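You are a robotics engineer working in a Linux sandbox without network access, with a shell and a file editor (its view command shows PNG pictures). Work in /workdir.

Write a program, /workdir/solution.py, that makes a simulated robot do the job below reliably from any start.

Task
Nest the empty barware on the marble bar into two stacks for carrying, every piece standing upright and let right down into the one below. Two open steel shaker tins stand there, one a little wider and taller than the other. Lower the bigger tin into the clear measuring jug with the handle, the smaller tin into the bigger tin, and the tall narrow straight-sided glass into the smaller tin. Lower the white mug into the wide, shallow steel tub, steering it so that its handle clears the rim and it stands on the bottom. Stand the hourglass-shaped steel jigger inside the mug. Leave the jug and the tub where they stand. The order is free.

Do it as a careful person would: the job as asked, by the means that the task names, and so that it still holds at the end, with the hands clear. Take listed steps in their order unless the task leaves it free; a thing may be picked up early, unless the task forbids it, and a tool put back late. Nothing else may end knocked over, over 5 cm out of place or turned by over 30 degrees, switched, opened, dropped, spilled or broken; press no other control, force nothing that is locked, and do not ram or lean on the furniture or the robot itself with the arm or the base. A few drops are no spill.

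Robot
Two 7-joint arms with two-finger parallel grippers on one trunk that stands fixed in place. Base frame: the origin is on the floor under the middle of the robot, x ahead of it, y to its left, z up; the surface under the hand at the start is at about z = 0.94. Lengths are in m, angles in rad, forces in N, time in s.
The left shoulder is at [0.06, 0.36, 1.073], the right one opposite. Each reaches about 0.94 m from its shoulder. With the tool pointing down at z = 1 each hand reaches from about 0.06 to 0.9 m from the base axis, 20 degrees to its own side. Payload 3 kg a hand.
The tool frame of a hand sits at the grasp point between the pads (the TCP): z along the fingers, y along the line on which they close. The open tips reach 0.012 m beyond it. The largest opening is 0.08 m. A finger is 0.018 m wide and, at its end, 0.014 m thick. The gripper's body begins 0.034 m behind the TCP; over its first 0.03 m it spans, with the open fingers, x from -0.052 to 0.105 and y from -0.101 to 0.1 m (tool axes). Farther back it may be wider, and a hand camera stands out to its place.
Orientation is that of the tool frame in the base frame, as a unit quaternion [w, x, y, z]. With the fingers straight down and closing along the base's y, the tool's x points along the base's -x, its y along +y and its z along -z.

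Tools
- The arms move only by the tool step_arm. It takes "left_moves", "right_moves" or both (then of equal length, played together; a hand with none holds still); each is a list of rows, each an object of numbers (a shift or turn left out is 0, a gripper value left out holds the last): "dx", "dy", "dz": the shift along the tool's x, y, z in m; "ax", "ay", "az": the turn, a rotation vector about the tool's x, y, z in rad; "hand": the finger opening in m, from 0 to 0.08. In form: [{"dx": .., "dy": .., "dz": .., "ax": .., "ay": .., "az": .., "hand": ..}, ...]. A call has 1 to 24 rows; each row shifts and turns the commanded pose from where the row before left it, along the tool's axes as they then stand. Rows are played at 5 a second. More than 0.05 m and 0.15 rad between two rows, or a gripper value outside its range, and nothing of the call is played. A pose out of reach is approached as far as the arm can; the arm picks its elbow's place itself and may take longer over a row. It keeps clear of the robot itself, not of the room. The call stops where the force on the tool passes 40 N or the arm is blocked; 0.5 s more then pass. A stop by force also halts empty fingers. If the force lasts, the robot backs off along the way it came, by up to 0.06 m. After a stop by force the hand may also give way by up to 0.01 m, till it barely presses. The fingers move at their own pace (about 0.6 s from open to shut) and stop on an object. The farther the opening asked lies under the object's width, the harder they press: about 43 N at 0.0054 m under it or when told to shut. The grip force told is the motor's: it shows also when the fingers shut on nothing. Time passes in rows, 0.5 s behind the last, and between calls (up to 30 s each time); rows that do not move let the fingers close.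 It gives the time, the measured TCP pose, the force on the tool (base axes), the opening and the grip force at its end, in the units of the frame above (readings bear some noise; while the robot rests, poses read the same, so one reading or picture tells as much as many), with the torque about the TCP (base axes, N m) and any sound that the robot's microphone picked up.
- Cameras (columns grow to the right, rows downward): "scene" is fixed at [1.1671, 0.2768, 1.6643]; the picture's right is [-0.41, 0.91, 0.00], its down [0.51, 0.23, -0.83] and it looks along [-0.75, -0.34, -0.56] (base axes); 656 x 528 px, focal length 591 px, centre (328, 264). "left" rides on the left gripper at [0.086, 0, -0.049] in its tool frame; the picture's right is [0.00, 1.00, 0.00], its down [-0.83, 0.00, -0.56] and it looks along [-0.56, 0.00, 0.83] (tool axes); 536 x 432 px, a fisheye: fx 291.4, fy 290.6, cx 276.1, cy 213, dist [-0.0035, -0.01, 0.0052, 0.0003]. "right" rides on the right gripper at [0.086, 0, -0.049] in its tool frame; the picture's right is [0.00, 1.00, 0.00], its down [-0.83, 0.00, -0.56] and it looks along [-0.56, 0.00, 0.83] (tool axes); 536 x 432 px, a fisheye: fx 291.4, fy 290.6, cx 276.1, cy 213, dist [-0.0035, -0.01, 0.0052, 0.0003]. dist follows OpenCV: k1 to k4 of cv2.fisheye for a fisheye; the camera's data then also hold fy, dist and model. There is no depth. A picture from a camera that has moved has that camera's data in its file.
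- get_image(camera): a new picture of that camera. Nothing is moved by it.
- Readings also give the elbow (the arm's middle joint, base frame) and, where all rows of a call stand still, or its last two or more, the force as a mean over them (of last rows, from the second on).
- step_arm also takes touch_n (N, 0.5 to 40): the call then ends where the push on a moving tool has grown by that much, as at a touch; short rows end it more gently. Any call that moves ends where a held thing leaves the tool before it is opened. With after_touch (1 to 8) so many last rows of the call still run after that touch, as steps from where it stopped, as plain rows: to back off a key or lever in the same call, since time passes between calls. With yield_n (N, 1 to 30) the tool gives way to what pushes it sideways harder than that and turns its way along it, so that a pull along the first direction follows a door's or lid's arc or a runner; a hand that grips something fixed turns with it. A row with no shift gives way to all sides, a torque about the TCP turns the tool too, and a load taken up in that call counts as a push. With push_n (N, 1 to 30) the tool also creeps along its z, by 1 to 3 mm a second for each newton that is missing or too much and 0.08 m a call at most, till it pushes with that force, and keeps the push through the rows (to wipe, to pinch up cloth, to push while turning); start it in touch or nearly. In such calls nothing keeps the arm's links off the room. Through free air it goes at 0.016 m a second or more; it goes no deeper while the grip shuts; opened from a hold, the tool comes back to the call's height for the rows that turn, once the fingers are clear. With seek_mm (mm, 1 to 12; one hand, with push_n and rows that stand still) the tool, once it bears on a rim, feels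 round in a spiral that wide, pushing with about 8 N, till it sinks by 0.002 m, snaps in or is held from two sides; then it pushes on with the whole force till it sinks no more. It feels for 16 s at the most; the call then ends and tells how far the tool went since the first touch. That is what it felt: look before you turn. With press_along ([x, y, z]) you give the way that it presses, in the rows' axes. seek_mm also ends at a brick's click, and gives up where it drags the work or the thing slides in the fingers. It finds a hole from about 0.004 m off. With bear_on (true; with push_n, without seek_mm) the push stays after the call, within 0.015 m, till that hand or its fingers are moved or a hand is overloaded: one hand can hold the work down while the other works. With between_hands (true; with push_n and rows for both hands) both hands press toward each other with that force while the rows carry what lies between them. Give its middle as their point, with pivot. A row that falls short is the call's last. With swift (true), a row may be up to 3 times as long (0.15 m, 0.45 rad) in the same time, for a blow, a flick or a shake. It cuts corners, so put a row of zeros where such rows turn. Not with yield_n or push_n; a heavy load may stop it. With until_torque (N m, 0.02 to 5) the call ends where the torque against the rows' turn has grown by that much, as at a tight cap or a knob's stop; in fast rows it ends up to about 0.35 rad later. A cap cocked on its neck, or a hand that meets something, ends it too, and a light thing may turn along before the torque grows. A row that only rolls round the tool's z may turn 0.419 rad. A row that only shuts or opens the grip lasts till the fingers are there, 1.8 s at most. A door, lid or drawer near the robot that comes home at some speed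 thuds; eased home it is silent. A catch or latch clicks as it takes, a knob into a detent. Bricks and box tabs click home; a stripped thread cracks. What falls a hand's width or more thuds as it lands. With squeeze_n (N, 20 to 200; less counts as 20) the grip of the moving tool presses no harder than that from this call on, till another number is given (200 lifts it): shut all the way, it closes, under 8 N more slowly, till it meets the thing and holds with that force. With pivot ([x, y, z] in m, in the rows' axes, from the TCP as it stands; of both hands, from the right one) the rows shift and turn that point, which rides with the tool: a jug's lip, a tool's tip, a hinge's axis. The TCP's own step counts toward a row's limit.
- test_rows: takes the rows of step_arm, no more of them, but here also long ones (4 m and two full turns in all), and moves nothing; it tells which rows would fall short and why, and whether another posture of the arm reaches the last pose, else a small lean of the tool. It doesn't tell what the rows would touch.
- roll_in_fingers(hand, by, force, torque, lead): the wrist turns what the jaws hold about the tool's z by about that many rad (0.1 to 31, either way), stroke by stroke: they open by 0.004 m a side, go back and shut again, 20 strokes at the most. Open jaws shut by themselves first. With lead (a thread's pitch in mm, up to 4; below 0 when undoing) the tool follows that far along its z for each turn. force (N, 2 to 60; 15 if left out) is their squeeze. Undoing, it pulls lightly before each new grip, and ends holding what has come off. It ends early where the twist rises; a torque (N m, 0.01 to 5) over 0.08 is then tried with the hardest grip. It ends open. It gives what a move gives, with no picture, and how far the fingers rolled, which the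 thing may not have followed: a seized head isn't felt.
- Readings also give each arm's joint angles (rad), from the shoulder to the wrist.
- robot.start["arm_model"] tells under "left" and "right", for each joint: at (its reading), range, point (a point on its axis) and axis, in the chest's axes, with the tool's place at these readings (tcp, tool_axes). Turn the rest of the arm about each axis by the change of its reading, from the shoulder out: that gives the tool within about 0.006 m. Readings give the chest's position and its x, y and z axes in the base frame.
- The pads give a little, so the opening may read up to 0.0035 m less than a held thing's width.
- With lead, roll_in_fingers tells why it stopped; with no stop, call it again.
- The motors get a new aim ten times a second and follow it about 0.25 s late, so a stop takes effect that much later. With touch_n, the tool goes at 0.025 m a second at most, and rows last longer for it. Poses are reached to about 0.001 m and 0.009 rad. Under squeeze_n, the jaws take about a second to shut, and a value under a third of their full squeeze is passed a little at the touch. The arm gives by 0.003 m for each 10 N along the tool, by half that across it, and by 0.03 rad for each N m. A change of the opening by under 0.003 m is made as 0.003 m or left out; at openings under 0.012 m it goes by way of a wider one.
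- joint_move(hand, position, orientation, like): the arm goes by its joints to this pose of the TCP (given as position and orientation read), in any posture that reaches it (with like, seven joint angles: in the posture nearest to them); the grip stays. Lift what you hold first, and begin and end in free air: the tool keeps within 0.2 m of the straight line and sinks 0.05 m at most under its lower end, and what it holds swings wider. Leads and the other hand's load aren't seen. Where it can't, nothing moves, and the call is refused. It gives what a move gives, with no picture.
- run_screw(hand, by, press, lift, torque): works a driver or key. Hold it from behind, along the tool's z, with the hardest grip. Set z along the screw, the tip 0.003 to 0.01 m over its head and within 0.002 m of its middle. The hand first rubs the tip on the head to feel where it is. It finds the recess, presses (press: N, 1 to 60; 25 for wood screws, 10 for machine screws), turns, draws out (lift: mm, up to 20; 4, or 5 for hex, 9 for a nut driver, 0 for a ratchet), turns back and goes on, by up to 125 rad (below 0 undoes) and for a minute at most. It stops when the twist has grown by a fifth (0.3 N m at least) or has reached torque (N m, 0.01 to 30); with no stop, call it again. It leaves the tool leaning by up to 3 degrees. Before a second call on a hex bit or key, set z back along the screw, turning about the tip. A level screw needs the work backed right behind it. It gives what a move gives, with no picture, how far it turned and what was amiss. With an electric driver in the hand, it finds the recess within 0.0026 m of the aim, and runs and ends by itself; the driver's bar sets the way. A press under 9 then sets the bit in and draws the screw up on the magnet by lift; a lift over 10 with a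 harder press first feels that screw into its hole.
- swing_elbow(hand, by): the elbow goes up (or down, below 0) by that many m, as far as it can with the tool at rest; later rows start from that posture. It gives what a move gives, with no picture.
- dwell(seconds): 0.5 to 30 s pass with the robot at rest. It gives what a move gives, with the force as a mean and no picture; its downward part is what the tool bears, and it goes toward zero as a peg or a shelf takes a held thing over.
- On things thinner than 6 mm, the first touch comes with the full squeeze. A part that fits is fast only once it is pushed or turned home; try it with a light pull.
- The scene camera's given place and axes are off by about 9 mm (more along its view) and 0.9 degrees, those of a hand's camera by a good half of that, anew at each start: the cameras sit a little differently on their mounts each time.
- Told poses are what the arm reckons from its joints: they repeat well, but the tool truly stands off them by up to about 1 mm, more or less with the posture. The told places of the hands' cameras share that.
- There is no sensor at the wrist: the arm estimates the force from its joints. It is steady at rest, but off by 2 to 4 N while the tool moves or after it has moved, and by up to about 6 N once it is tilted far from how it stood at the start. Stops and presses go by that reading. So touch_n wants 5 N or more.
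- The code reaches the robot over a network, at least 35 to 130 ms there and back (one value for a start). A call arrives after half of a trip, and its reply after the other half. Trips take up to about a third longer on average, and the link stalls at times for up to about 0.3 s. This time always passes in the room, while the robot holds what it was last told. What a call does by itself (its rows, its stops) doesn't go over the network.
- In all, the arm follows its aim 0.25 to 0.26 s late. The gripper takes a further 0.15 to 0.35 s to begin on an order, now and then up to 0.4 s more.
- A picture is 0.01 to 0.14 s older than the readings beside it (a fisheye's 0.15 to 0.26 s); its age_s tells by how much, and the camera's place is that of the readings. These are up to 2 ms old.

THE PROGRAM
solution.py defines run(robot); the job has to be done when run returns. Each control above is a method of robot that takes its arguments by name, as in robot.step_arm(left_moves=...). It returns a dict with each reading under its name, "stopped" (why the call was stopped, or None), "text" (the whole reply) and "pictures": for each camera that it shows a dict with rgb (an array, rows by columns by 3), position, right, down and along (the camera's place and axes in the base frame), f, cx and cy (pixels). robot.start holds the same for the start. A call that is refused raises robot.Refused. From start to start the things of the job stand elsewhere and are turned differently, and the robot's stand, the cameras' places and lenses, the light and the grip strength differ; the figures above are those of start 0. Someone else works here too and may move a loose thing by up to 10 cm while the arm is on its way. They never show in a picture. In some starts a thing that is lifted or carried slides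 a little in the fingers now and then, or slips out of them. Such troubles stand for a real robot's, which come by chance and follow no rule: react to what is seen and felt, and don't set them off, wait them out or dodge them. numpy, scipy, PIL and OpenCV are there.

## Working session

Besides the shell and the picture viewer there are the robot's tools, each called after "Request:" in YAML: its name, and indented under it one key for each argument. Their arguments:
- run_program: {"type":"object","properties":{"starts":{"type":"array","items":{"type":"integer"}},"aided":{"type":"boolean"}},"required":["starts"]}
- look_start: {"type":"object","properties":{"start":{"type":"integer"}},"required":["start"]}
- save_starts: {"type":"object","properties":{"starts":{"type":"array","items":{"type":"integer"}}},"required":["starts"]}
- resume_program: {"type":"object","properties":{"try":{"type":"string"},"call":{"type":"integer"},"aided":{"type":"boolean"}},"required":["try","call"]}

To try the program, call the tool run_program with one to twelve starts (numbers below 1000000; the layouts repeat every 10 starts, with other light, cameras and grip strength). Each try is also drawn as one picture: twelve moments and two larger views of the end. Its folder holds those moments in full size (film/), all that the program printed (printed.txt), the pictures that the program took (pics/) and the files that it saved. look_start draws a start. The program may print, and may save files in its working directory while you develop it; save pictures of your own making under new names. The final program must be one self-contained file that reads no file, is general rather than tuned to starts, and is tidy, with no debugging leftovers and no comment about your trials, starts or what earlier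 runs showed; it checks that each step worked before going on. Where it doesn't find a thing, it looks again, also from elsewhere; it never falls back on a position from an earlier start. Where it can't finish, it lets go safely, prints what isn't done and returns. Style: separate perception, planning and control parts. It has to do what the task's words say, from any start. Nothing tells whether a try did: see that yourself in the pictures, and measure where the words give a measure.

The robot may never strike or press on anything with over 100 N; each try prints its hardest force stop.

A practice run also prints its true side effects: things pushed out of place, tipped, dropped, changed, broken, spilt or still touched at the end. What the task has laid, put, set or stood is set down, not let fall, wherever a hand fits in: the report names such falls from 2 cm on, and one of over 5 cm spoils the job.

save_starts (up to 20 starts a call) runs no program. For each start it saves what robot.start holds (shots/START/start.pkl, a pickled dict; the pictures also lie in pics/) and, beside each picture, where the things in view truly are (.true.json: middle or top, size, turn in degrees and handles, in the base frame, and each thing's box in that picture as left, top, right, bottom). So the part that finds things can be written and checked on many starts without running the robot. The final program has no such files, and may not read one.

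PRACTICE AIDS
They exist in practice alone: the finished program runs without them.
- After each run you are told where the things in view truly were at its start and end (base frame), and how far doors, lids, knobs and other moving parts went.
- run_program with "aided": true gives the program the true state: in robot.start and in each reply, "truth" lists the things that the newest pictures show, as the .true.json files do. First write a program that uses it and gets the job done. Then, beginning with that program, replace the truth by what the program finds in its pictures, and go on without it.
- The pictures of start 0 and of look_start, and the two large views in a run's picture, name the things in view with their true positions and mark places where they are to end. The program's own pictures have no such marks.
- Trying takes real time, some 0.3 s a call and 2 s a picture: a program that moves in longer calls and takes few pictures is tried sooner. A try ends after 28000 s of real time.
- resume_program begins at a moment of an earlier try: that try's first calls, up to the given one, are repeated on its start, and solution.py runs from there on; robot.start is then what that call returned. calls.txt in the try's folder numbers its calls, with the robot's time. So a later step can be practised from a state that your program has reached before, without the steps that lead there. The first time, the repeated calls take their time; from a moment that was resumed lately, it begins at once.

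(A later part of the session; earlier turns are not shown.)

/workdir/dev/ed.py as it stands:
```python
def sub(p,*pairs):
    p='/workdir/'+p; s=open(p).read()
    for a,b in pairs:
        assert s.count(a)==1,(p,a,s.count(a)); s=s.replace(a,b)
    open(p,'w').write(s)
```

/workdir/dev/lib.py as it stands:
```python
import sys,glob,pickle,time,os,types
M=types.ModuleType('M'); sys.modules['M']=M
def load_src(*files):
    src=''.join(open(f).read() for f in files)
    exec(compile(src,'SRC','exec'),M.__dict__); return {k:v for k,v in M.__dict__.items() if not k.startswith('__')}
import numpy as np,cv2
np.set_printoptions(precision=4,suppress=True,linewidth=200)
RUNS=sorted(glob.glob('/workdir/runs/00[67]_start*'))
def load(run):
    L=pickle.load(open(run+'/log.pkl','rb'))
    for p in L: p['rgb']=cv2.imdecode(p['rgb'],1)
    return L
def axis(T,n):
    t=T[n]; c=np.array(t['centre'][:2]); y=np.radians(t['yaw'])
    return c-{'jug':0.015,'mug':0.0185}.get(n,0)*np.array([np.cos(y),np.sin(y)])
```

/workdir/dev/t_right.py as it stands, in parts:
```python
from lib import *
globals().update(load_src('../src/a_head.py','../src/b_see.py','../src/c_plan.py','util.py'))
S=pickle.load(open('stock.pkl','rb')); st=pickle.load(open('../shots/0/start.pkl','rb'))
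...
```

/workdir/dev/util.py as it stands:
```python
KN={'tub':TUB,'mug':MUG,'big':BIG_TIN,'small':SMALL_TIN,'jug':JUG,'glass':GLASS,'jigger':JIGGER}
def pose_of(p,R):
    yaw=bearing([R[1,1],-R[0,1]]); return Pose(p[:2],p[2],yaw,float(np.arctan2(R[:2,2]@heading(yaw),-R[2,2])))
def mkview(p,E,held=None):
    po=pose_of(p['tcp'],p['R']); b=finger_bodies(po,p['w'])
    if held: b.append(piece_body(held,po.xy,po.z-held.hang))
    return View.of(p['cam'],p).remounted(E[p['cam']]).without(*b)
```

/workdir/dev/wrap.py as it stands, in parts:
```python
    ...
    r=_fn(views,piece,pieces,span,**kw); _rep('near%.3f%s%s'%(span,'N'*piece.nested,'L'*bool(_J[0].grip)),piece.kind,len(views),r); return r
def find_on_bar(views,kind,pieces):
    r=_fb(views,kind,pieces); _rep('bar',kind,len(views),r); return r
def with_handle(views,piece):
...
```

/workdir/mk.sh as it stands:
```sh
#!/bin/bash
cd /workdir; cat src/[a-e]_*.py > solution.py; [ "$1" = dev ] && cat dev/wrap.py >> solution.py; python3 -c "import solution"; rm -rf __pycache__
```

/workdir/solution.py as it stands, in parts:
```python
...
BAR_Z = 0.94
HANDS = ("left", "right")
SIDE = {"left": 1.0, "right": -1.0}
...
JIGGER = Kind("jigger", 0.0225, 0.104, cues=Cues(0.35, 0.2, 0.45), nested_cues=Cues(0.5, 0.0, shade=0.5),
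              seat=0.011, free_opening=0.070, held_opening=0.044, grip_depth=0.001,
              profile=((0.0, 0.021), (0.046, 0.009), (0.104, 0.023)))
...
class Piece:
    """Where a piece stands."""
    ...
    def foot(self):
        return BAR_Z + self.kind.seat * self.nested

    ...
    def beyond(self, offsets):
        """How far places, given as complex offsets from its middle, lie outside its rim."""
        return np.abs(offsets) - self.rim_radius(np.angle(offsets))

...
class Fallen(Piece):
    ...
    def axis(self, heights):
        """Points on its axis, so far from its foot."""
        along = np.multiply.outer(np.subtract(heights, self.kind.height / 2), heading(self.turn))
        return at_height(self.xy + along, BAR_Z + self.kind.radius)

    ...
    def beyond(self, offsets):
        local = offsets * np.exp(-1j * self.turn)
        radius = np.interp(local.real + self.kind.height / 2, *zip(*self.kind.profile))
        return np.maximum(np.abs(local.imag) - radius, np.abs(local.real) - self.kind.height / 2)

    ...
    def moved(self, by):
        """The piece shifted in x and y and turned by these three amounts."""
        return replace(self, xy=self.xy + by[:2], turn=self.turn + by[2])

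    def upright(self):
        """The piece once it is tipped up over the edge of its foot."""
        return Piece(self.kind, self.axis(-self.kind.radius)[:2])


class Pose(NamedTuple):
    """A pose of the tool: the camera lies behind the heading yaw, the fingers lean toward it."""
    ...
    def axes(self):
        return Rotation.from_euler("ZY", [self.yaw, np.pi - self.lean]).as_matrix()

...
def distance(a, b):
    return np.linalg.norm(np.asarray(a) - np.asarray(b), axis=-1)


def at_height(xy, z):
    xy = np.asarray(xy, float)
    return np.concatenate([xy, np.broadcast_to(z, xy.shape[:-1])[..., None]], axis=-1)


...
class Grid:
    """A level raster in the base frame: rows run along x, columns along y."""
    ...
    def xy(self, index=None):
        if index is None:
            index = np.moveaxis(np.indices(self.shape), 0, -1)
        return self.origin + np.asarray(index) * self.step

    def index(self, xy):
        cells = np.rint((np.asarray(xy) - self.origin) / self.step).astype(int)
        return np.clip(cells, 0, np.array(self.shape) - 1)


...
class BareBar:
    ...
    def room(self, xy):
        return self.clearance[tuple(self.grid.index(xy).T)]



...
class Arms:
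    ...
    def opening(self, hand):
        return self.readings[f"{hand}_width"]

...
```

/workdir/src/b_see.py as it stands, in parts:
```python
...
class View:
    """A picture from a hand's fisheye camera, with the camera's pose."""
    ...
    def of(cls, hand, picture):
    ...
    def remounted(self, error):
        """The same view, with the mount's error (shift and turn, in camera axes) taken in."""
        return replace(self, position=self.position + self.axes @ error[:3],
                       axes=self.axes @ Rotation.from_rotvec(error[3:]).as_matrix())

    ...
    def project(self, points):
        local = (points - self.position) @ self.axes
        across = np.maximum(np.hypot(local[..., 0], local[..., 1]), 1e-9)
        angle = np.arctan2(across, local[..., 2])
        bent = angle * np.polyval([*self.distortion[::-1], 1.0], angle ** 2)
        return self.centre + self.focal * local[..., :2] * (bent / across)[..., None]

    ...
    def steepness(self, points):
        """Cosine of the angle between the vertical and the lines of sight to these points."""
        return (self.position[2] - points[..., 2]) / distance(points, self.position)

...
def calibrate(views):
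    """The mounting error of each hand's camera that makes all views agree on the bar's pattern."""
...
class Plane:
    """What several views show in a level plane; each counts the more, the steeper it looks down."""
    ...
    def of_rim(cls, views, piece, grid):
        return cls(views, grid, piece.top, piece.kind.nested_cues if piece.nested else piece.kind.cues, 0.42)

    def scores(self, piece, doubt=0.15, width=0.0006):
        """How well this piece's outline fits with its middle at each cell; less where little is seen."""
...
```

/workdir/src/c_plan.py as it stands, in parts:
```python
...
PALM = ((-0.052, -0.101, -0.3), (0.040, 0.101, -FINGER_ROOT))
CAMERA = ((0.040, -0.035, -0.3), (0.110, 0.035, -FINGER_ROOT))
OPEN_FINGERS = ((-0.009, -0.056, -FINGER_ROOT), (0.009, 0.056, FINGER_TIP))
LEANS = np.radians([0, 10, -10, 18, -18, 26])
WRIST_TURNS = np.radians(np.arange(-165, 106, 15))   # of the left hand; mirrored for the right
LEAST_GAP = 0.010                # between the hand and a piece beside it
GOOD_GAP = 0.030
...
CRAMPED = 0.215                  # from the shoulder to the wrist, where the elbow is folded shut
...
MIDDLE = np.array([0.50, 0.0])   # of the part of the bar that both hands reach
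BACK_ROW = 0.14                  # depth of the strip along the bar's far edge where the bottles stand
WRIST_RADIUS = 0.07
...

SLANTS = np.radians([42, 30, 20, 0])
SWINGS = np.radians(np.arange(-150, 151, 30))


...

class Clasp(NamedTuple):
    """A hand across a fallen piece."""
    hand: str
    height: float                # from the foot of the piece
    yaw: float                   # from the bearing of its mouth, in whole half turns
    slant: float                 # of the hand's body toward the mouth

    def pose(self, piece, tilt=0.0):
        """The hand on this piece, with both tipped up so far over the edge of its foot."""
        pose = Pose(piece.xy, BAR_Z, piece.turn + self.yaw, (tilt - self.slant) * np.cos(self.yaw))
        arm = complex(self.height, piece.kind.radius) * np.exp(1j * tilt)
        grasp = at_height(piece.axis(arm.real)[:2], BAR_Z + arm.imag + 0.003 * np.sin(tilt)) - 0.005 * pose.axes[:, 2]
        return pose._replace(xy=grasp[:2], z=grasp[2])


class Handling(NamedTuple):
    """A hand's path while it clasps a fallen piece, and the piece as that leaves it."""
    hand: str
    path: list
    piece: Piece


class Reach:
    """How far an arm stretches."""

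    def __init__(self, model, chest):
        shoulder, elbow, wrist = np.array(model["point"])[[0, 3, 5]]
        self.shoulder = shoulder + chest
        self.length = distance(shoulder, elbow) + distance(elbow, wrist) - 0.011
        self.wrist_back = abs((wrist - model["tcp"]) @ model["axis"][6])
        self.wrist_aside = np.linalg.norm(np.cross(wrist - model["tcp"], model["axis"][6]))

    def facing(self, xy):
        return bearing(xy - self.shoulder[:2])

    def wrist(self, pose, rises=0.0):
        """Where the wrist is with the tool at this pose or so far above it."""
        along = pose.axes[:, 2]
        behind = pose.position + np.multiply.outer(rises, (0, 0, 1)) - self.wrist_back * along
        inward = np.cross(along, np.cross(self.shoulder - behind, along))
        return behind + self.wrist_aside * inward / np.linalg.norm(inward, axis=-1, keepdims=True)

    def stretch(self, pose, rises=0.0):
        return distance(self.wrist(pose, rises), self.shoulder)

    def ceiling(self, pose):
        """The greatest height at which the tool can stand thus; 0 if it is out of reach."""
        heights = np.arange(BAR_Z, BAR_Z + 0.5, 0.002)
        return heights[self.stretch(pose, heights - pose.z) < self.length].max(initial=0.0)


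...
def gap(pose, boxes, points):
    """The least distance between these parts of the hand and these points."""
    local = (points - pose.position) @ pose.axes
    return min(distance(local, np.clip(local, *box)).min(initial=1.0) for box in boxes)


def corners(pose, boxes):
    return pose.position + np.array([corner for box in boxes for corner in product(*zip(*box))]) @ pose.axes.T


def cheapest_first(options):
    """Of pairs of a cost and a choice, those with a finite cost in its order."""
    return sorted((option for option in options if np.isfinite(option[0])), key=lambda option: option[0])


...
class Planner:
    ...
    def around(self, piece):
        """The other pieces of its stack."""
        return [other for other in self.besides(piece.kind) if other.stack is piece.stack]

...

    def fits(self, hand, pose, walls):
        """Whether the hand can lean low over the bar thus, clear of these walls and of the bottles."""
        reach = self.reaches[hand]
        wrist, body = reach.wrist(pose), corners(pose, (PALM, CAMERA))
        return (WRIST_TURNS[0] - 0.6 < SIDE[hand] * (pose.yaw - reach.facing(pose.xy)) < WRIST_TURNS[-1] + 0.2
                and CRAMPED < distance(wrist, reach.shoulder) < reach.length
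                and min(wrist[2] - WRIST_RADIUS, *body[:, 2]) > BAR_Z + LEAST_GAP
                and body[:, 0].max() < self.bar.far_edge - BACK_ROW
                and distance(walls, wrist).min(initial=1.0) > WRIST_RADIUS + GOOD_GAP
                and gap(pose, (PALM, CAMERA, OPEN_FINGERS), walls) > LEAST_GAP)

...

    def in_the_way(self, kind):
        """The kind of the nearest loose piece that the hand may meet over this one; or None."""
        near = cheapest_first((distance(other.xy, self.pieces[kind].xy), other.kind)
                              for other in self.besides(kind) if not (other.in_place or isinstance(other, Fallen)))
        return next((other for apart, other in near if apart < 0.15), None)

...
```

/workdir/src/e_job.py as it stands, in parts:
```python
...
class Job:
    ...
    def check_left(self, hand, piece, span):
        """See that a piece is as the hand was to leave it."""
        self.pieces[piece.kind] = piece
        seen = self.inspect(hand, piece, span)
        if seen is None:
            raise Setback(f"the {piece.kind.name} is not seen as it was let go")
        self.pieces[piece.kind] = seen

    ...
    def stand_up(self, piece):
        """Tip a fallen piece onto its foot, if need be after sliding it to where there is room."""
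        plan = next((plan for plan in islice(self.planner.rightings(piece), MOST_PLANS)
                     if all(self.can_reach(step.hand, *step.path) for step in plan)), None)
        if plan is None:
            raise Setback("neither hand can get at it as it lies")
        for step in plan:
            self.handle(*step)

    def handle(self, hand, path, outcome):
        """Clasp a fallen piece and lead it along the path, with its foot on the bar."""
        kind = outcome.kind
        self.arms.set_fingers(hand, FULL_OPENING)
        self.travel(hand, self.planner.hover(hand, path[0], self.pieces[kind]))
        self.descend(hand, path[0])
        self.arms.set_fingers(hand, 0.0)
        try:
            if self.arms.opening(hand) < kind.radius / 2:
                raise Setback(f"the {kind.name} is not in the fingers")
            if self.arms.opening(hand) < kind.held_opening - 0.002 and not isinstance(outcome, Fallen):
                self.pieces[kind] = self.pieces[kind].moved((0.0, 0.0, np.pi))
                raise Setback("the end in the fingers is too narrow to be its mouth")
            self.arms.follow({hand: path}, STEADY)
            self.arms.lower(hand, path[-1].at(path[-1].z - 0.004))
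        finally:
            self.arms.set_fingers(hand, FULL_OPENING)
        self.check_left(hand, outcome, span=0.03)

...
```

```bash
cd /workdir && python3 - <<'E'
import sys,re; sys.path.insert(0,'dev')
from ed import sub
s=open('src/c_plan.py').read()
a=s.index('class Clasp'); b=s.index('class Reach')
s=s[:a]+'''class Handling(NamedTuple):
    """A hand across a fallen piece, to slide it over the bar or else to tip it onto its foot."""
    piece: Fallen
    hand: str
    height: float                # of the grasp point from the foot
    yaw: float                   # from the bearing of the mouth, in whole half turns
    slant: float                 # of the hand's body toward the mouth
    slide: np.ndarray = None     # in x, in y and round the vertical

    @property
    def outcome(self):
        return self.piece.upright() if self.slide is None else self.piece.moved(self.slide)

    @property
    def path(self):
        return [self.pose(share) for share in SHARES]

    def pose(self, share):
        """The hand when this share of its way is done."""
        if self.slide is None:
            piece, tilt = self.piece, share * np.pi / 2
        else:
            piece, tilt = self.piece.moved(share * self.slide), 0.0
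        pose = Pose(piece.xy, BAR_Z, piece.turn + self.yaw, (tilt - self.slant) * np.cos(self.yaw))
        lever = complex(self.height + 0.003 * np.sin(tilt), piece.kind.radius) * np.exp(1j * tilt)
        grasp = at_height(piece.axis(lever.real)[:2], BAR_Z + lever.imag) - 0.005 * pose.axes[:, 2]
        return pose._replace(xy=grasp[:2], z=grasp[2])


'''+s[b:]
a=s.index('    def fits'); b=s.index('    def in_the_way')
s=s[:a]+'''    def fits(self, hand, pose, walls, least_gap):
        """Whether the hand can lean low over the bar thus, clear of these walls and of the bottles."""
        reach = self.reaches[hand]
        wrist, body = reach.wrist(pose), corners(pose, (PALM, CAMERA))
        return (WRIST_RANGE[0] < SIDE[hand] * (pose.yaw - reach.facing(pose.xy)) < WRIST_RANGE[1]
                and CRAMPED < distance(wrist, reach.shoulder) < reach.length
                and min(wrist[2] - WRIST_RADIUS, *body[:, 2]) > BAR_Z + LEAST_GAP
                and body[:, 0].max() < self.bar.far_edge - BACK_ROW
                and distance(walls, wrist).min() > WRIST_RADIUS + GOOD_GAP + least_gap
                and gap(pose, (PALM, CAMERA, OPEN_FINGERS), walls) > least_gap)

    def handlings(self, piece, places, walls):
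        """The ways to take hold of a fallen piece at these heights and slants."""
        options = (Handling(piece, hand, height, np.pi * half_turns, slant)
                   for (height, slant), hand, half_turns in product(places, HANDS, range(-4, 3)))
        return [option for option in options if self.fits(option.hand, option.pose(0.0), walls, LEAST_GAP)]

    def tip_ups(self, piece, walls):
        """The ways to take a fallen piece by its mouth end and stand it up where it lies."""
        if self.bar.room(piece.upright().xy) > 2 * piece.kind.radius:
            for option in self.handlings(piece, product([piece.kind.height - piece.kind.end_grip], SLANTS), walls):
                if all(self.fits(option.hand, option.pose(share), walls, GOOD_GAP) for share in SHARES[::-2]):
                    yield option

    def rightings(self, piece):
        """Lists of handlings that stand a fallen piece up: in place, or after a slide to where there is room."""
        kind, walls = piece.kind, self.walls(piece.kind)
        yield from ([tip_up] for tip_up in self.tip_ups(piece, walls))
        holds = self.handlings(piece, [(0.44 * kind.height, 0.0), *product([kind.end_grip], -SLANTS[::-1]),
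                                       *product([kind.height - kind.end_grip], SLANTS[::-1])], walls)
        shifts = Grid.around((0, 0), 0.25, 0.05).xy().reshape(-1, 2)
        slides = cheapest_first((0.5 * np.hypot(*shift) + 0.05 * abs(swing) + distance(piece.xy + shift, MIDDLE),
                                 np.append(shift, swing)) for shift, swing in product(shifts, SWINGS))
        for _, slide in slides if holds else ():
            track = [piece.moved(share * slide) for share in SHARES[1:]]
            if all(lying.beyond((walls[:, :2] - lying.xy) @ [1, 1j]).min() > LEAST_GAP for lying in track):
                for tip_up, hold in product(islice(self.tip_ups(track[-1], walls), 1), holds):
                    option = hold._replace(slide=slide)
                    if all(self.fits(option.hand, option.pose(share), walls, LEAST_GAP) for share in SHARES):
                        yield [option, tip_up]

'''+s[b:]
open('src/c_plan.py','w').write(s)
sub('src/c_plan.py',
('''SLANTS = np.radians([42, 30, 20, 0])
SWINGS = np.radians(np.arange(-150, 151, 30))
''','''SLANTS = np.radians([42, 30, 20, 0])                 # of the hand, out beyond the end of a fallen piece
SWINGS = np.radians(np.arange(-150, 151, 30))        # by which a fallen piece may be turned
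SHARES = np.linspace(0.0, 1.0, 13)
'''),
('''WRIST_TURNS = np.radians(np.arange(-165, 106, 15))   # of the left hand; mirrored for the right
''','''WRIST_RANGE = np.radians([-199, 112])                # of the left hand; mirrored for the right
WRIST_TURNS = np.radians(np.arange(-165, 106, 15))
'''))
sub('src/e_job.py',
("self.handle(*step)","self.handle(step._replace(piece=self.pieces[piece.kind]))"),
('''    def handle(self, hand, path, outcome):
        """Clasp a fallen piece and lead it along the path, with its foot on the bar."""
        kind = outcome.kind
''','''    def handle(self, step):
        """Take hold of a fallen piece and lead it along, with its foot on the bar."""
        hand, path, kind = step.hand, step.path, step.piece.kind
'''),
("path[0], self.pieces[kind]))","path[0], step.piece))"),
('''            if self.arms.opening(hand) < kind.held_opening - 0.002 and not isinstance(outcome, Fallen):
                self.pieces[kind] = self.pieces[kind].moved''','''            if step.slide is None and self.arms.opening(hand) < kind.held_opening - 0.002:
                self.pieces[kind] = step.piece.moved'''),
("self.check_left(hand, outcome,","self.check_left(hand, step.outcome,"))
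sub('dev/wrap.py',("def find_on_bar(views,kind,pieces):\n    r=_fb(views,kind,pieces)","def find_on_bar(views,kind,pieces,*a):\n    r=_fb(views,kind,pieces,*a)"))
E
cd dev; python3 t_right.py 8; timeout 500 python3 mock.py 10 0 0.02; cd ..; ./mk.sh; cp -r src old/src_v2; wc -l solution.py
```

```text
[(('glass', '1'), 34), (('glass', '2'), 54), (('jigger', '1'), 1), (('jigger', '2'), 60), (('jigger', 'none'), 27)] time mean 0.3 max 2.6
0.0 {'ok': 9, 'held': 0, 'undone': 1}
0.02 {'ok': 6, 'held': 0, 'cannot': 3, 'undone': 1}
1278 solution.py
```

Request:
run_program:
  starts: [100,101,102,103,104,105,106,107,108,109]

```text
start 100: the program ran to its end; ended at 274 s after 160 calls; force stops 0; side effects: none; picture: runs/020_start100/film.png
truly, at the start (base frame, m): extra large spare shaker tin middle [0.418, 0.056, 0.997], turned 61.0 degrees; measuring jug middle [0.378, -0.126, 1.012], turned -173.0 degrees; shaker tin middle [0.735, -0.045, 0.99], turned -38.0 degrees; tall spoon glass middle [0.363, 0.288, 1.015], turned 15.0 degrees; mug middle [0.416, -0.284, 0.987], turned 54.0 degrees; steel ice tub middle [0.638, -0.282, 0.976], turned 166.0 degrees; steel jigger middle [0.658, 0.1, 0.992], turned -35.0 degrees; steel ice tongs middle [0.571, -0.485, 0.951], turned -82.0 degrees
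truly, at the end (base frame, m): extra large spare shaker tin middle [0.393, -0.125, 1.001], turned 106.0 degrees; measuring jug middle [0.378, -0.126, 1.012], turned -173.0 degrees; shaker tin middle [0.394, -0.125, 0.999], turned -40.0 degrees; tall spoon glass middle [0.394, -0.125, 1.043], turned -27.0 degrees; mug middle [0.636, -0.284, 0.991], turned 52.0 degrees; steel ice tub middle [0.638, -0.282, 0.976], turned 166.0 degrees; steel jigger middle [0.625, -0.298, 1.003], turned -70.0 degrees; coaster middle [0.44, -0.58, 0.943], turned -78.0 degrees
truly, parts that move: white flip lid turns from 0 (shut) to 165 (open) degrees: -0 at the start, -0 to -0 on the way, -0 at the end
bigger tin: the bigger tin is not seen where it was; looking again
Both stacks are nested.

start 101: the program ran to its end; ended at 256 s after 149 calls; force stops 0; side effects: none; picture: runs/020_start101/film.png
truly, at the start (base frame, m): extra large spare shaker tin middle [0.232, 0.043, 0.997], turned 122.0 degrees; measuring jug middle [0.435, -0.072, 1.012], turned -101.0 degrees; shaker tin middle [0.617, 0.177, 0.99], turned -84.0 degrees; tall spoon glass middle [0.408, 0.422, 1.015], turned -160.0 degrees; mug middle [0.244, -0.377, 0.987], turned 35.0 degrees; steel ice tub middle [0.634, -0.158, 0.976], turned 148.0 degrees; steel jigger middle [0.513, 0.135, 0.992], turned -139.0 degrees; steel pourer middle [0.877, 0.103, 1.257], turned -88.0 degrees; steel ice tongs middle [0.559, -0.401, 0.951], turned -82.0 degrees
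truly, at the end (base frame, m): extra large spare shaker tin middle [0.438, -0.058, 1.001], turned 92.0 degrees; measuring jug middle [0.435, -0.072, 1.012], turned -101.0 degrees; shaker tin middle [0.437, -0.058, 0.999], turned -125.0 degrees; tall spoon glass middle [0.438, -0.058, 1.043], turned 143.0 degrees; mug middle [0.632, -0.161, 0.991], turned 63.0 degrees; steel ice tub middle [0.634, -0.158, 0.976], turned 148.0 degrees; steel jigger middle [0.623, -0.177, 1.003], turned -154.0 degrees; coaster middle [0.39, -0.53, 0.943], turned -78.0 degrees; bar spoon middle [0.515, 0.518, 0.945], turned -86.0 degrees
truly, parts that move: white flip lid turns from 0 (shut) to 165 (open) degrees: -0 at the start, -0 to -0 on the way, -0 at the end; coaster drawer slides from 0 (shut) to 330 (open) mm: 0 at the start, 0 to 0 on the way, 0 at the end
Both stacks are nested.

start 102: the program ran to its end; ended at 262 s after 147 calls; force stops 0; side effects: none; picture: runs/020_start102/film.png
truly, at the start (base frame, m): extra large spare shaker tin middle [0.505, -0.014, 0.997], turned -160.0 degrees; measuring jug middle [0.351, 0.039, 1.012], turned -89.0 degrees; shaker tin middle [0.642, 0.289, 0.99], turned -106.0 degrees; tall spoon glass middle [0.47, 0.275, 1.015], turned -142.0 degrees; mug middle [0.399, -0.205, 0.987], turned 58.0 degrees; steel ice tub middle [0.623, -0.216, 0.976], turned -174.0 degrees; steel jigger middle [0.656, -0.078, 0.992], turned -97.0 degrees
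truly, at the end (base frame, m): extra large spare shaker tin middle [0.35, 0.052, 1.001], turned -129.0 degrees; measuring jug middle [0.351, 0.039, 1.012], turned -89.0 degrees; shaker tin middle [0.35, 0.051, 0.999], turned -146.0 degrees; tall spoon glass middle [0.35, 0.051, 1.043], turned -177.0 degrees; mug middle [0.622, -0.22, 0.991], turned 50.0 degrees; steel ice tub middle [0.623, -0.216, 0.976], turned -174.0 degrees; steel jigger middle [0.609, -0.235, 1.003], turned -110.0 degrees; coaster middle [0.49, -0.43, 0.943], turned -78.0 degrees
truly, parts that move: white flip lid turns from 0 (shut) to 165 (open) degrees: -0 at the start, -0 to -0 on the way, -0 at the end
Both stacks are nested.

start 103: the program ran to its end; ended at 308 s after 172 calls; force stops 0; side effects: none; picture: runs/020_start103/film.png
truly, at the start (base frame, m): extra large spare shaker tin middle [0.533, 0.157, 0.997], turned -84.0 degrees; measuring jug middle [0.507, -0.098, 1.012], turned -20.0 degrees; shaker tin middle [0.719, 0.262, 0.99], turned 84.0 degrees; tall spoon glass middle [0.366, 0.135, 1.015], turned 84.0 degrees; mug middle [0.325, -0.276, 0.987], turned 180.0 degrees; steel ice tub middle [0.717, -0.272, 0.976], turned 6.0 degrees; steel jigger middle [0.779, 0.106, 0.992], turned 70.0 degrees
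truly, at the end (base frame, m): extra large spare shaker tin middle [0.494, -0.095, 1.001], turned -100.0 degrees; measuring jug middle [0.507, -0.098, 1.012], turned -20.0 degrees; shaker tin middle [0.495, -0.095, 0.999], turned 46.0 degrees; tall spoon glass middle [0.494, -0.095, 1.043], turned 74.0 degrees; mug middle [0.721, -0.272, 0.991], turned 172.0 degrees; steel ice tub middle [0.717, -0.272, 0.976], turned 6.0 degrees; steel jigger middle [0.738, -0.272, 1.003], turned 32.0 degrees; coaster middle [0.49, -0.53, 0.943], turned -78.0 degrees
truly, parts that move: white flip lid turns from 0 (shut) to 165 (open) degrees: -0 at the start, -0 to -0 on the way, -0 at the end; coaster drawer slides from 0 (shut) to 330 (open) mm: 0 at the start, 0 to 0 on the way, 0 at the end
Both stacks are nested.

start 104: the program ran to its end; ended at 251 s after 146 calls; force stops 0; side effects: none; picture: runs/020_start104/film.png
truly, at the start (base frame, m): extra large spare shaker tin middle [0.309, 0.047, 0.997], turned -24.0 degrees; measuring jug middle [0.406, -0.193, 1.012], turned -96.0 degrees; shaker tin middle [0.685, -0.108, 0.99], turned 97.0 degrees; tall spoon glass middle [0.266, 0.211, 1.015], turned -148.0 degrees; mug middle [0.242, -0.288, 0.987], turned 19.0 degrees; steel ice tub middle [0.593, -0.278, 0.976], turned 1.0 degrees; steel jigger middle [0.577, -0.139, 0.992], turned -75.0 degrees; steel pourer middle [0.877, 0.103, 1.257], turned -88.0 degrees; coaster middle [0.39, -0.53, 0.943], turned -78.0 degrees; steel ice tongs middle [0.559, -0.522, 0.951], turned -82.0 degrees
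truly, at the end (base frame, m): extra large spare shaker tin middle [0.407, -0.18, 1.001], turned -54.0 degrees; measuring jug middle [0.406, -0.193, 1.012], turned -96.0 degrees; shaker tin middle [0.407, -0.179, 0.999], turned 103.0 degrees; tall spoon glass middle [0.408, -0.179, 1.043], turned -169.0 degrees; mug middle [0.589, -0.282, 0.991], turned 4.0 degrees; steel ice tub middle [0.593, -0.278, 0.976], turned 1.0 degrees; steel jigger middle [0.57, -0.284, 1.003], turned -120.0 degrees; coaster middle [0.39, -0.53, 0.943], turned -78.0 degrees; steel ice tongs middle [0.559, -0.522, 0.951], turned -82.0 degrees
truly, parts that move: white flip lid turns from 0 (shut) to 165 (open) degrees: -0 at the start, -0 to -0 on the way, -0 at the end
Both stacks are nested.

start 105: the program ran to its end; ended at 281 s after 159 calls; force stops 0; side effects: none; picture: runs/020_start105/film.png
truly, at the start (base frame, m): extra large spare shaker tin middle [0.339, 0.169, 0.997], turned 157.0 degrees; measuring jug middle [0.401, -0.134, 1.012], turned -26.0 degrees; shaker tin middle [0.653, -0.02, 0.99], turned 86.0 degrees; tall spoon glass middle [0.388, 0.304, 1.015], turned -108.0 degrees; mug middle [0.424, -0.309, 0.987], turned 129.0 degrees; steel ice tub middle [0.675, -0.326, 0.976], turned 173.0 degrees; steel jigger middle [0.677, -0.133, 0.992], turned -84.0 degrees
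truly, at the end (base frame, m): extra large spare shaker tin middle [0.388, -0.127, 1.001], turned 130.0 degrees; measuring jug middle [0.401, -0.134, 1.012], turned -26.0 degrees; shaker tin middle [0.388, -0.127, 0.999], turned 70.0 degrees; tall spoon glass middle [0.388, -0.126, 1.043], turned -154.0 degrees; mug middle [0.675, -0.328, 0.991], turned 127.0 degrees; steel ice tub middle [0.675, -0.326, 0.976], turned 173.0 degrees; steel jigger middle [0.685, -0.342, 1.003], turned -102.0 degrees; coaster middle [0.44, -0.68, 0.943], turned -78.0 degrees
truly, parts that move: white flip lid turns from 0 (shut) to 165 (open) degrees: -0 at the start, -0 to -0 on the way, -0 at the end; kitchen scale tare button slides from 0 (shut) to 2 (open) mm: -0 at the start, -0 to -0 on the way, -0 at the end; coaster drawer slides from 0 (shut) to 330 (open) mm: 0 at the start, 0 to 0 on the way, 0 at the end
smaller tin: the smaller tin is not seen where it was; looking again
Both stacks are nested.

start 106: the program ran to its end; ended at 253 s after 147 calls; force stops 0; side effects: none; picture: runs/020_start106/film.png
truly, at the start (base frame, m): extra large spare shaker tin middle [0.386, 0.397, 0.997], turned -121.0 degrees; measuring jug middle [0.306, 0.099, 1.012], turned 135.0 degrees; shaker tin middle [0.578, 0.243, 0.99], turned -107.0 degrees; tall spoon glass middle [0.401, 0.277, 1.015], turned -105.0 degrees; mug middle [0.284, -0.224, 0.987], turned -82.0 degrees; steel ice tub middle [0.642, -0.154, 0.976], turned 162.0 degrees; steel jigger middle [0.599, 0.036, 0.992], turned 175.0 degrees; bar spoon middle [0.515, 0.518, 0.945], turned -86.0 degrees
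truly, at the end (base frame, m): extra large spare shaker tin middle [0.316, 0.089, 1.001], turned -83.0 degrees; measuring jug middle [0.306, 0.099, 1.012], turned 135.0 degrees; shaker tin middle [0.315, 0.09, 0.999], turned -134.0 degrees; tall spoon glass middle [0.315, 0.09, 1.043], turned -138.0 degrees; mug middle [0.642, -0.153, 0.991], turned -82.0 degrees; steel ice tub middle [0.642, -0.154, 0.976], turned 162.0 degrees; steel jigger middle [0.639, -0.136, 1.003], turned 175.0 degrees; coaster middle [0.39, -0.53, 0.943], turned -78.0 degrees; bar spoon middle [0.515, 0.518, 0.945], turned -86.0 degrees
truly, parts that move: white flip lid turns from 0 (shut) to 165 (open) degrees: -0 at the start, -0 to -0 on the way, -0 at the end; linen drawer slides from 0 (shut) to 330 (open) mm: 0 at the start, 0 to 0 on the way, 0 at the end
Both stacks are nested.

start 107: the program ran to its end; ended at 447 s after 267 calls; force stops 0; side effects: jigger tipped; picture: runs/020_start107/film.png
truly, at the start (base frame, m): extra large spare shaker tin middle [0.384, 0.38, 0.997], turned -103.0 degrees; measuring jug middle [0.463, -0.002, 1.012], turned 146.0 degrees; shaker tin middle [0.649, 0.074, 0.99], turned -2.0 degrees; tall spoon glass middle [0.365, 0.169, 1.015], turned -20.0 degrees; mug middle [0.395, -0.33, 0.987], turned 58.0 degrees; steel ice tub middle [0.78, -0.179, 0.976], turned 29.0 degrees; steel jigger middle [0.63, -0.055, 0.992], turned 78.0 degrees
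truly, at the end (base frame, m): extra large spare shaker tin middle [0.475, -0.011, 1.001], turned -147.0 degrees; measuring jug middle [0.463, -0.002, 1.012], turned 146.0 degrees; shaker tin middle [0.475, -0.011, 0.999], turned -18.0 degrees; tall spoon glass middle [0.475, -0.011, 1.043], turned -30.0 degrees; mug middle [0.779, -0.182, 0.991], turned 70.0 degrees; steel ice tub middle [0.78, -0.179, 0.976], turned 29.0 degrees; steel jigger middle [0.588, 0.007, 0.962], turned 37.0 degrees; coaster middle [0.49, -0.53, 0.943], turned -78.0 degrees
truly, parts that move: white flip lid turns from 0 (shut) to 165 (open) degrees: -0 at the start, -0 to -0 on the way, -0 at the end
jigger: stopped in row 11 (right hand): the held thing left the tool; the commanded pose is now the measured one; looking again
jigger: neither hand can get at it as it lies; looking again
jigger: neither hand can get at it as it lies; looking again
Not done: the jigger is not in the mug.

start 108: the program ran to its end; ended at 261 s after 149 calls; force stops 0; side effects: none; picture: runs/020_start108/film.png
truly, at the start (base frame, m): extra large spare shaker tin middle [0.467, 0.323, 0.997], turned -26.0 degrees; measuring jug middle [0.377, -0.092, 1.012], turned 81.0 degrees; shaker tin middle [0.648, 0.223, 0.99], turned 61.0 degrees; tall spoon glass middle [0.343, 0.341, 1.015], turned -145.0 degrees; mug middle [0.431, -0.372, 0.987], turned 124.0 degrees; steel ice tub middle [0.628, -0.13, 0.976], turned 50.0 degrees; steel jigger middle [0.787, 0.103, 0.992], turned -150.0 degrees; bar spoon middle [0.615, 0.518, 0.945], turned -86.0 degrees
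truly, at the end (base frame, m): extra large spare shaker tin middle [0.376, -0.107, 1.001], turned -32.0 degrees; measuring jug middle [0.377, -0.092, 1.012], turned 81.0 degrees; shaker tin middle [0.375, -0.107, 0.999], turned 18.0 degrees; tall spoon glass middle [0.375, -0.107, 1.043], turned 163.0 degrees; mug middle [0.63, -0.13, 0.991], turned 150.0 degrees; steel ice tub middle [0.628, -0.13, 0.976], turned 50.0 degrees; steel jigger middle [0.646, -0.139, 1.003], turned -171.0 degrees; coaster middle [0.49, -0.53, 0.943], turned -78.0 degrees
truly, parts that move: white flip lid turns from 0 (shut) to 165 (open) degrees: -0 at the start, -0 to -0 on the way, -0 at the end
Both stacks are nested.

start 109: the program ran to its end; ended at 432 s after 246 calls; force stops 0; side effects: none; picture: runs/020_start109/film.png
truly, at the start (base frame, m): extra large spare shaker tin middle [0.484, 0.147, 0.997], turned 108.0 degrees; measuring jug middle [0.424, -0.214, 1.012], turned 64.0 degrees; shaker tin middle [0.66, -0.182, 0.99], turned 88.0 degrees; tall spoon glass middle [0.579, 0.361, 1.015], turned 68.0 degrees; mug middle [0.422, -0.415, 0.987], turned -130.0 degrees; steel ice tub middle [0.836, -0.419, 0.976], turned -37.0 degrees; steel jigger middle [0.786, 0.019, 0.992], turned 160.0 degrees; steel ice tongs middle [0.667, -0.485, 0.951], turned -82.0 degrees; coaster middle [0.54, -0.58, 0.943], turned -78.0 degrees
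truly, at the end (base frame, m): extra large spare shaker tin middle [0.417, -0.227, 1.001], turned 78.0 degrees; measuring jug middle [0.424, -0.214, 1.012], turned 64.0 degrees; shaker tin middle [0.417, -0.226, 0.999], turned 92.0 degrees; tall spoon glass middle [0.418, -0.226, 1.043], turned 16.0 degrees; mug middle [0.839, -0.42, 0.991], turned -128.0 degrees; steel ice tub middle [0.836, -0.419, 0.976], turned -37.0 degrees; steel jigger middle [0.853, -0.405, 1.003], turned 127.0 degrees; coaster middle [0.54, -0.58, 0.943], turned -78.0 degrees
truly, parts that move: white flip lid turns from 0 (shut) to 165 (open) degrees: -0 at the start, -0 to -0 on the way, -0 at the end; coaster drawer slides from 0 (shut) to 330 (open) mm: 0 at the start, 0 to 0 on the way, 0 at the end
jigger: the jigger is not seen as it was let go; looking again
tall glass: stopped in row 4 (left hand): the held thing left the tool; the commanded pose is now the measured one; looking again
Not done: the jigger is not in the mug.
```

```bash
ls /workdir/runs/020_start100 /workdir/runs/020_start100/pics | head -20
```

```text
/workdir/runs/020_start100:
calls.txt
film
film.png
pics
printed.txt
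solution.py

/workdir/runs/020_start100/pics:
000_left.json
000_left.png
000_right.json
000_right.png
000_scene.json
000_scene.png
003_left.json
003_left.png
004_right.json
004_right.png
008_left.json
```

```bash
cd /workdir && ls runs/020_start109/pics | grep png | tr '\n' ' ' | sed 's/_left.png/L/g; s/_right.png/R/g'; cat runs/020_start109/pics/004_right.json | tr -d ' \n' | cut -c1-600; echo; cat > dev/pics.py <<'E'
from lib import *
import json
globals().update(load_src(*sorted(glob.glob('/workdir/src/[a-c]_*.py')),'/workdir/dev/util.py'))
def views_of(run):
    V={}
    for f in sorted(glob.glob(run+'/pics/*.png')):
        n=os.path.basename(f)[:-4]
        if n.startswith('000'): continue
        p=json.load(open(f[:-3]+'json')); p['rgb']=cv2.imread(f)[...,::-1]; V[int(n[:3])]=View.of(n[4:],p)
    c=run+'/cal.pkl'
    if not os.path.exists(c): pickle.dump(calibrate(list(V.values())[:18]),open(c,'wb'))
    E=pickle.load(open(c,'rb')); return {n:v.remounted(E[v.hand]) for n,v in V.items()}
def crop(v,p,r=60,s=3):
    c=v.project(np.array(p,float)); return cv2.resize(cv2.getRectSubPix(v.rgb.astype(np.uint8),(2*r,2*r),tuple(map(float,c))),None,fx=s,fy=s,interpolation=cv2.INTER_CUBIC)[...,::-1]
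E
```

```text
000L 000R 000_scene.png 003L 004R 008L 009R 012L 013R 017L 018R 021L 023R 026L 027R 031L 032R 035L 037R 040L 041R 050R 060R 068R 071R 077R 086R 094R 097R 103R 113R 121R 125R 130R 140R 147R 150R 153R 156R 161L 162R 165L 166R 169L 170R 174L 175R 178L 179R 182L 183R 186L 187R 191L 192R 195L 196R 201L 202R 205L 206R 209L 210R 213L 214R 217L 218R 222L 223R 226L 227R 230L 231R 234L 235R 243L 253L 256L 261L 270L 276L 279L {"position":[0.5725,-0.117,1.2996],"right":[-0.4251,0.9051,-0.0019],"down":[0.7485,0.3529,0.5615],"along":[0.5089,0.2373,-0.8275],"f":291.4,"cx":276.1,"cy":213.0,"fy":290.6,"dist":[-0.0035,-0.01,0.0052,0.0003],"model":"fisheye","age_s":0.211}
```

View /workdir/runs/020_start107/film.png

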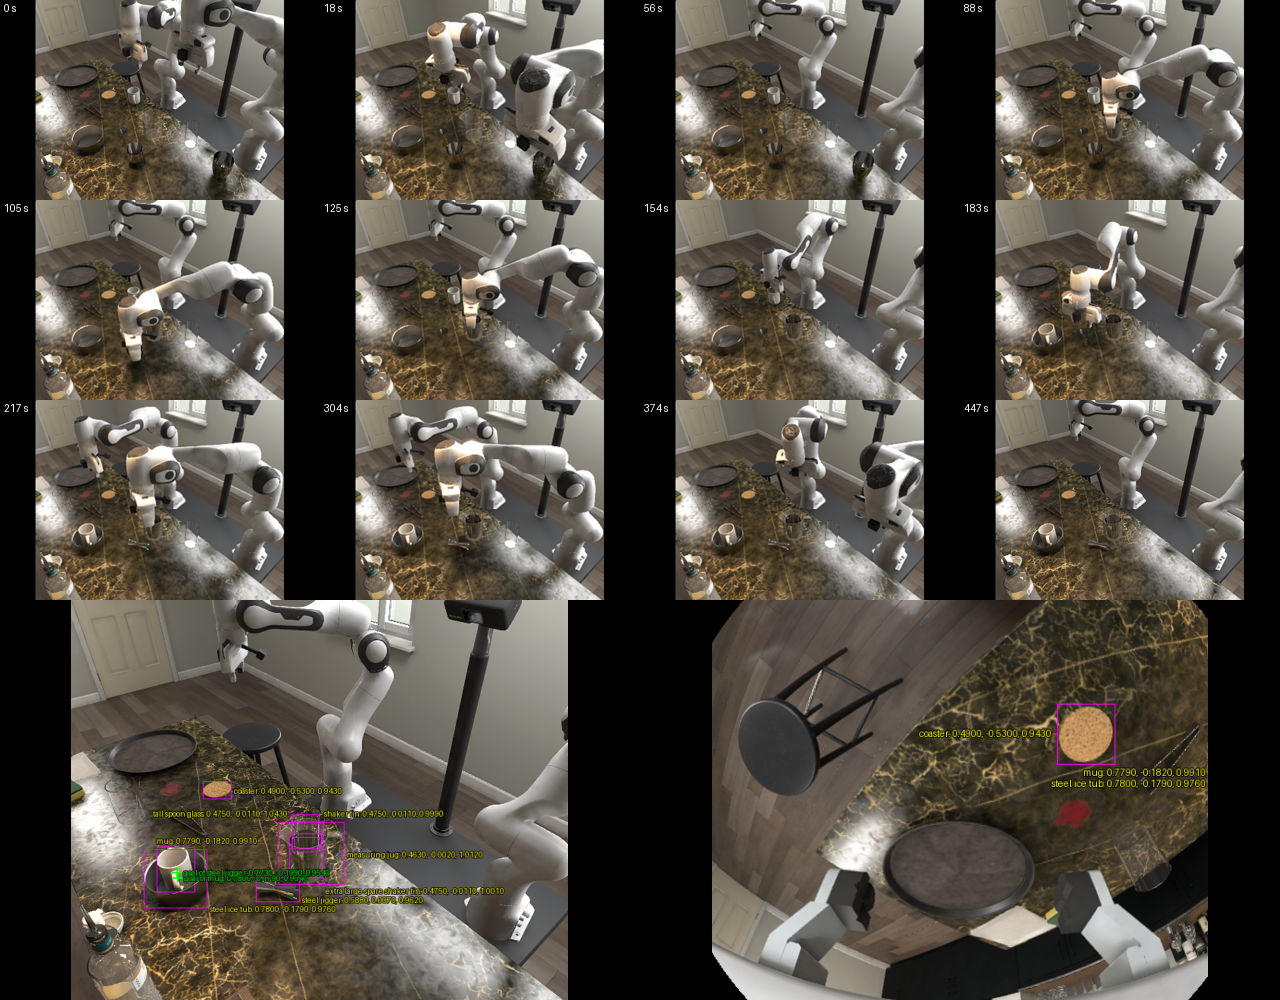

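```bash
cd /workdir/dev && cat > t_109.py <<'E'
from pics import *
V=views_of('/workdir/runs/020_start109'); P=Piece(JIGGER,np.array([0.853,-0.405]),True)
def sc(vs,P,span=0.015):
    pl=Plane.of_rim(vs,P,Grid.around(P.xy,0.08,0.001)); s=pl.scores(P); d=distance(pl.grid.xy(),P.xy)
    return '%.2f/%.2f w %.2f'%(s[d<0.004].max(),s[(d>0.008)&(d<0.03)].max(),pl.weight[d<0.02].mean())
for ns in ([147,150],[153,156],[n for n in V if 160<n<200],[n for n in V if 200<n<240]): print(ns[0],sc([V[n] for n in ns],P),[round(float(V[n].steepness(at_height(P.xy,P.top))),2) for n in ns][:6])
cv2.imwrite('../v/r.png',np.hstack([crop(V[n],[0.853,-0.405,1.05],50) for n in (147,150,170)]))
E
python3 t_109.py; grep -h 'near0.015N' ../runs/0{09,11,15,17,19}*/trace.txt | awk '{print $3,$9}' | sort | awk '{c[$1]++; if(c[$1]<=5) s[$1]=s[$1]" "$2} END{for(k in s) print k,c[k],s[k]}'; grep -h 'near0.030N .*views 18.* ok' ../runs/0{09,11,15,17,19}*/trace.txt | awk '{print $3,$9}' | sort | awk '{c[$1]++; if(c[$1]<=5) s[$1]=s[$1]" "$2} END{for(k in s) print "survey",k,c[k],s[k]}';  grep -h 'near0.030N .*views 18.*NONE' ../runs/0{09,11,15,17,19}*/trace.txt | awk '{print $3,$9}' | sort -r | awk '{c[$1]++; if(c[$1]<=5) s[$1]=s[$1]" "$2} END{for(k in s) print "absent",k,c[k],s[k]}'
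```

```text
147 0.29/0.24 w 1.23 [0.6, 0.61]
153 0.35/0.24 w 1.23 [0.6, 0.61]
161 0.39/0.20 w 1.77 [0.27, 0.48, 0.31, 0.55, 0.36, 0.59]
201 0.25/0.25 w 2.65 [0.29, 0.52, 0.33, 0.58, 0.39, 0.59]
jigger 27  0.41/0.15 0.43/0.12 0.48/0.13 0.52/0.17 0.65/0.22
small 31  0.63/0.39 0.65/0.38 0.65/0.38 0.66/0.37 0.67/0.35
glass 27  0.49/0.14 0.49/0.16 0.51/0.15 0.53/0.13 0.53/0.14
big 31  0.51/0.25 0.53/0.24 0.54/0.24 0.54/0.25 0.55/0.23
mug 31  0.70/0.25 0.74/0.23 0.74/0.27 0.74/0.28 0.74/0.30
survey jigger 3  0.63/0.22 0.66/0.20 0.71/0.20
survey small 20  0.52/0.31 0.53/0.32 0.54/0.31 0.54/0.32 0.54/0.34
survey big 20  0.65/0.28 0.65/0.28 0.65/0.29 0.65/0.31 0.66/0.29
survey mug 20  0.78/0.27 0.80/0.26 0.81/0.30 0.81/0.31 0.82/0.29
absent jigger 16  0.27/0.23 0.26/0.16 0.25/0.21 0.24/0.20 0.23/0.23
absent glass 18  0.20/0.18 0.18/0.12 0.17/0.14 0.16/0.16 0.16/0.12
```

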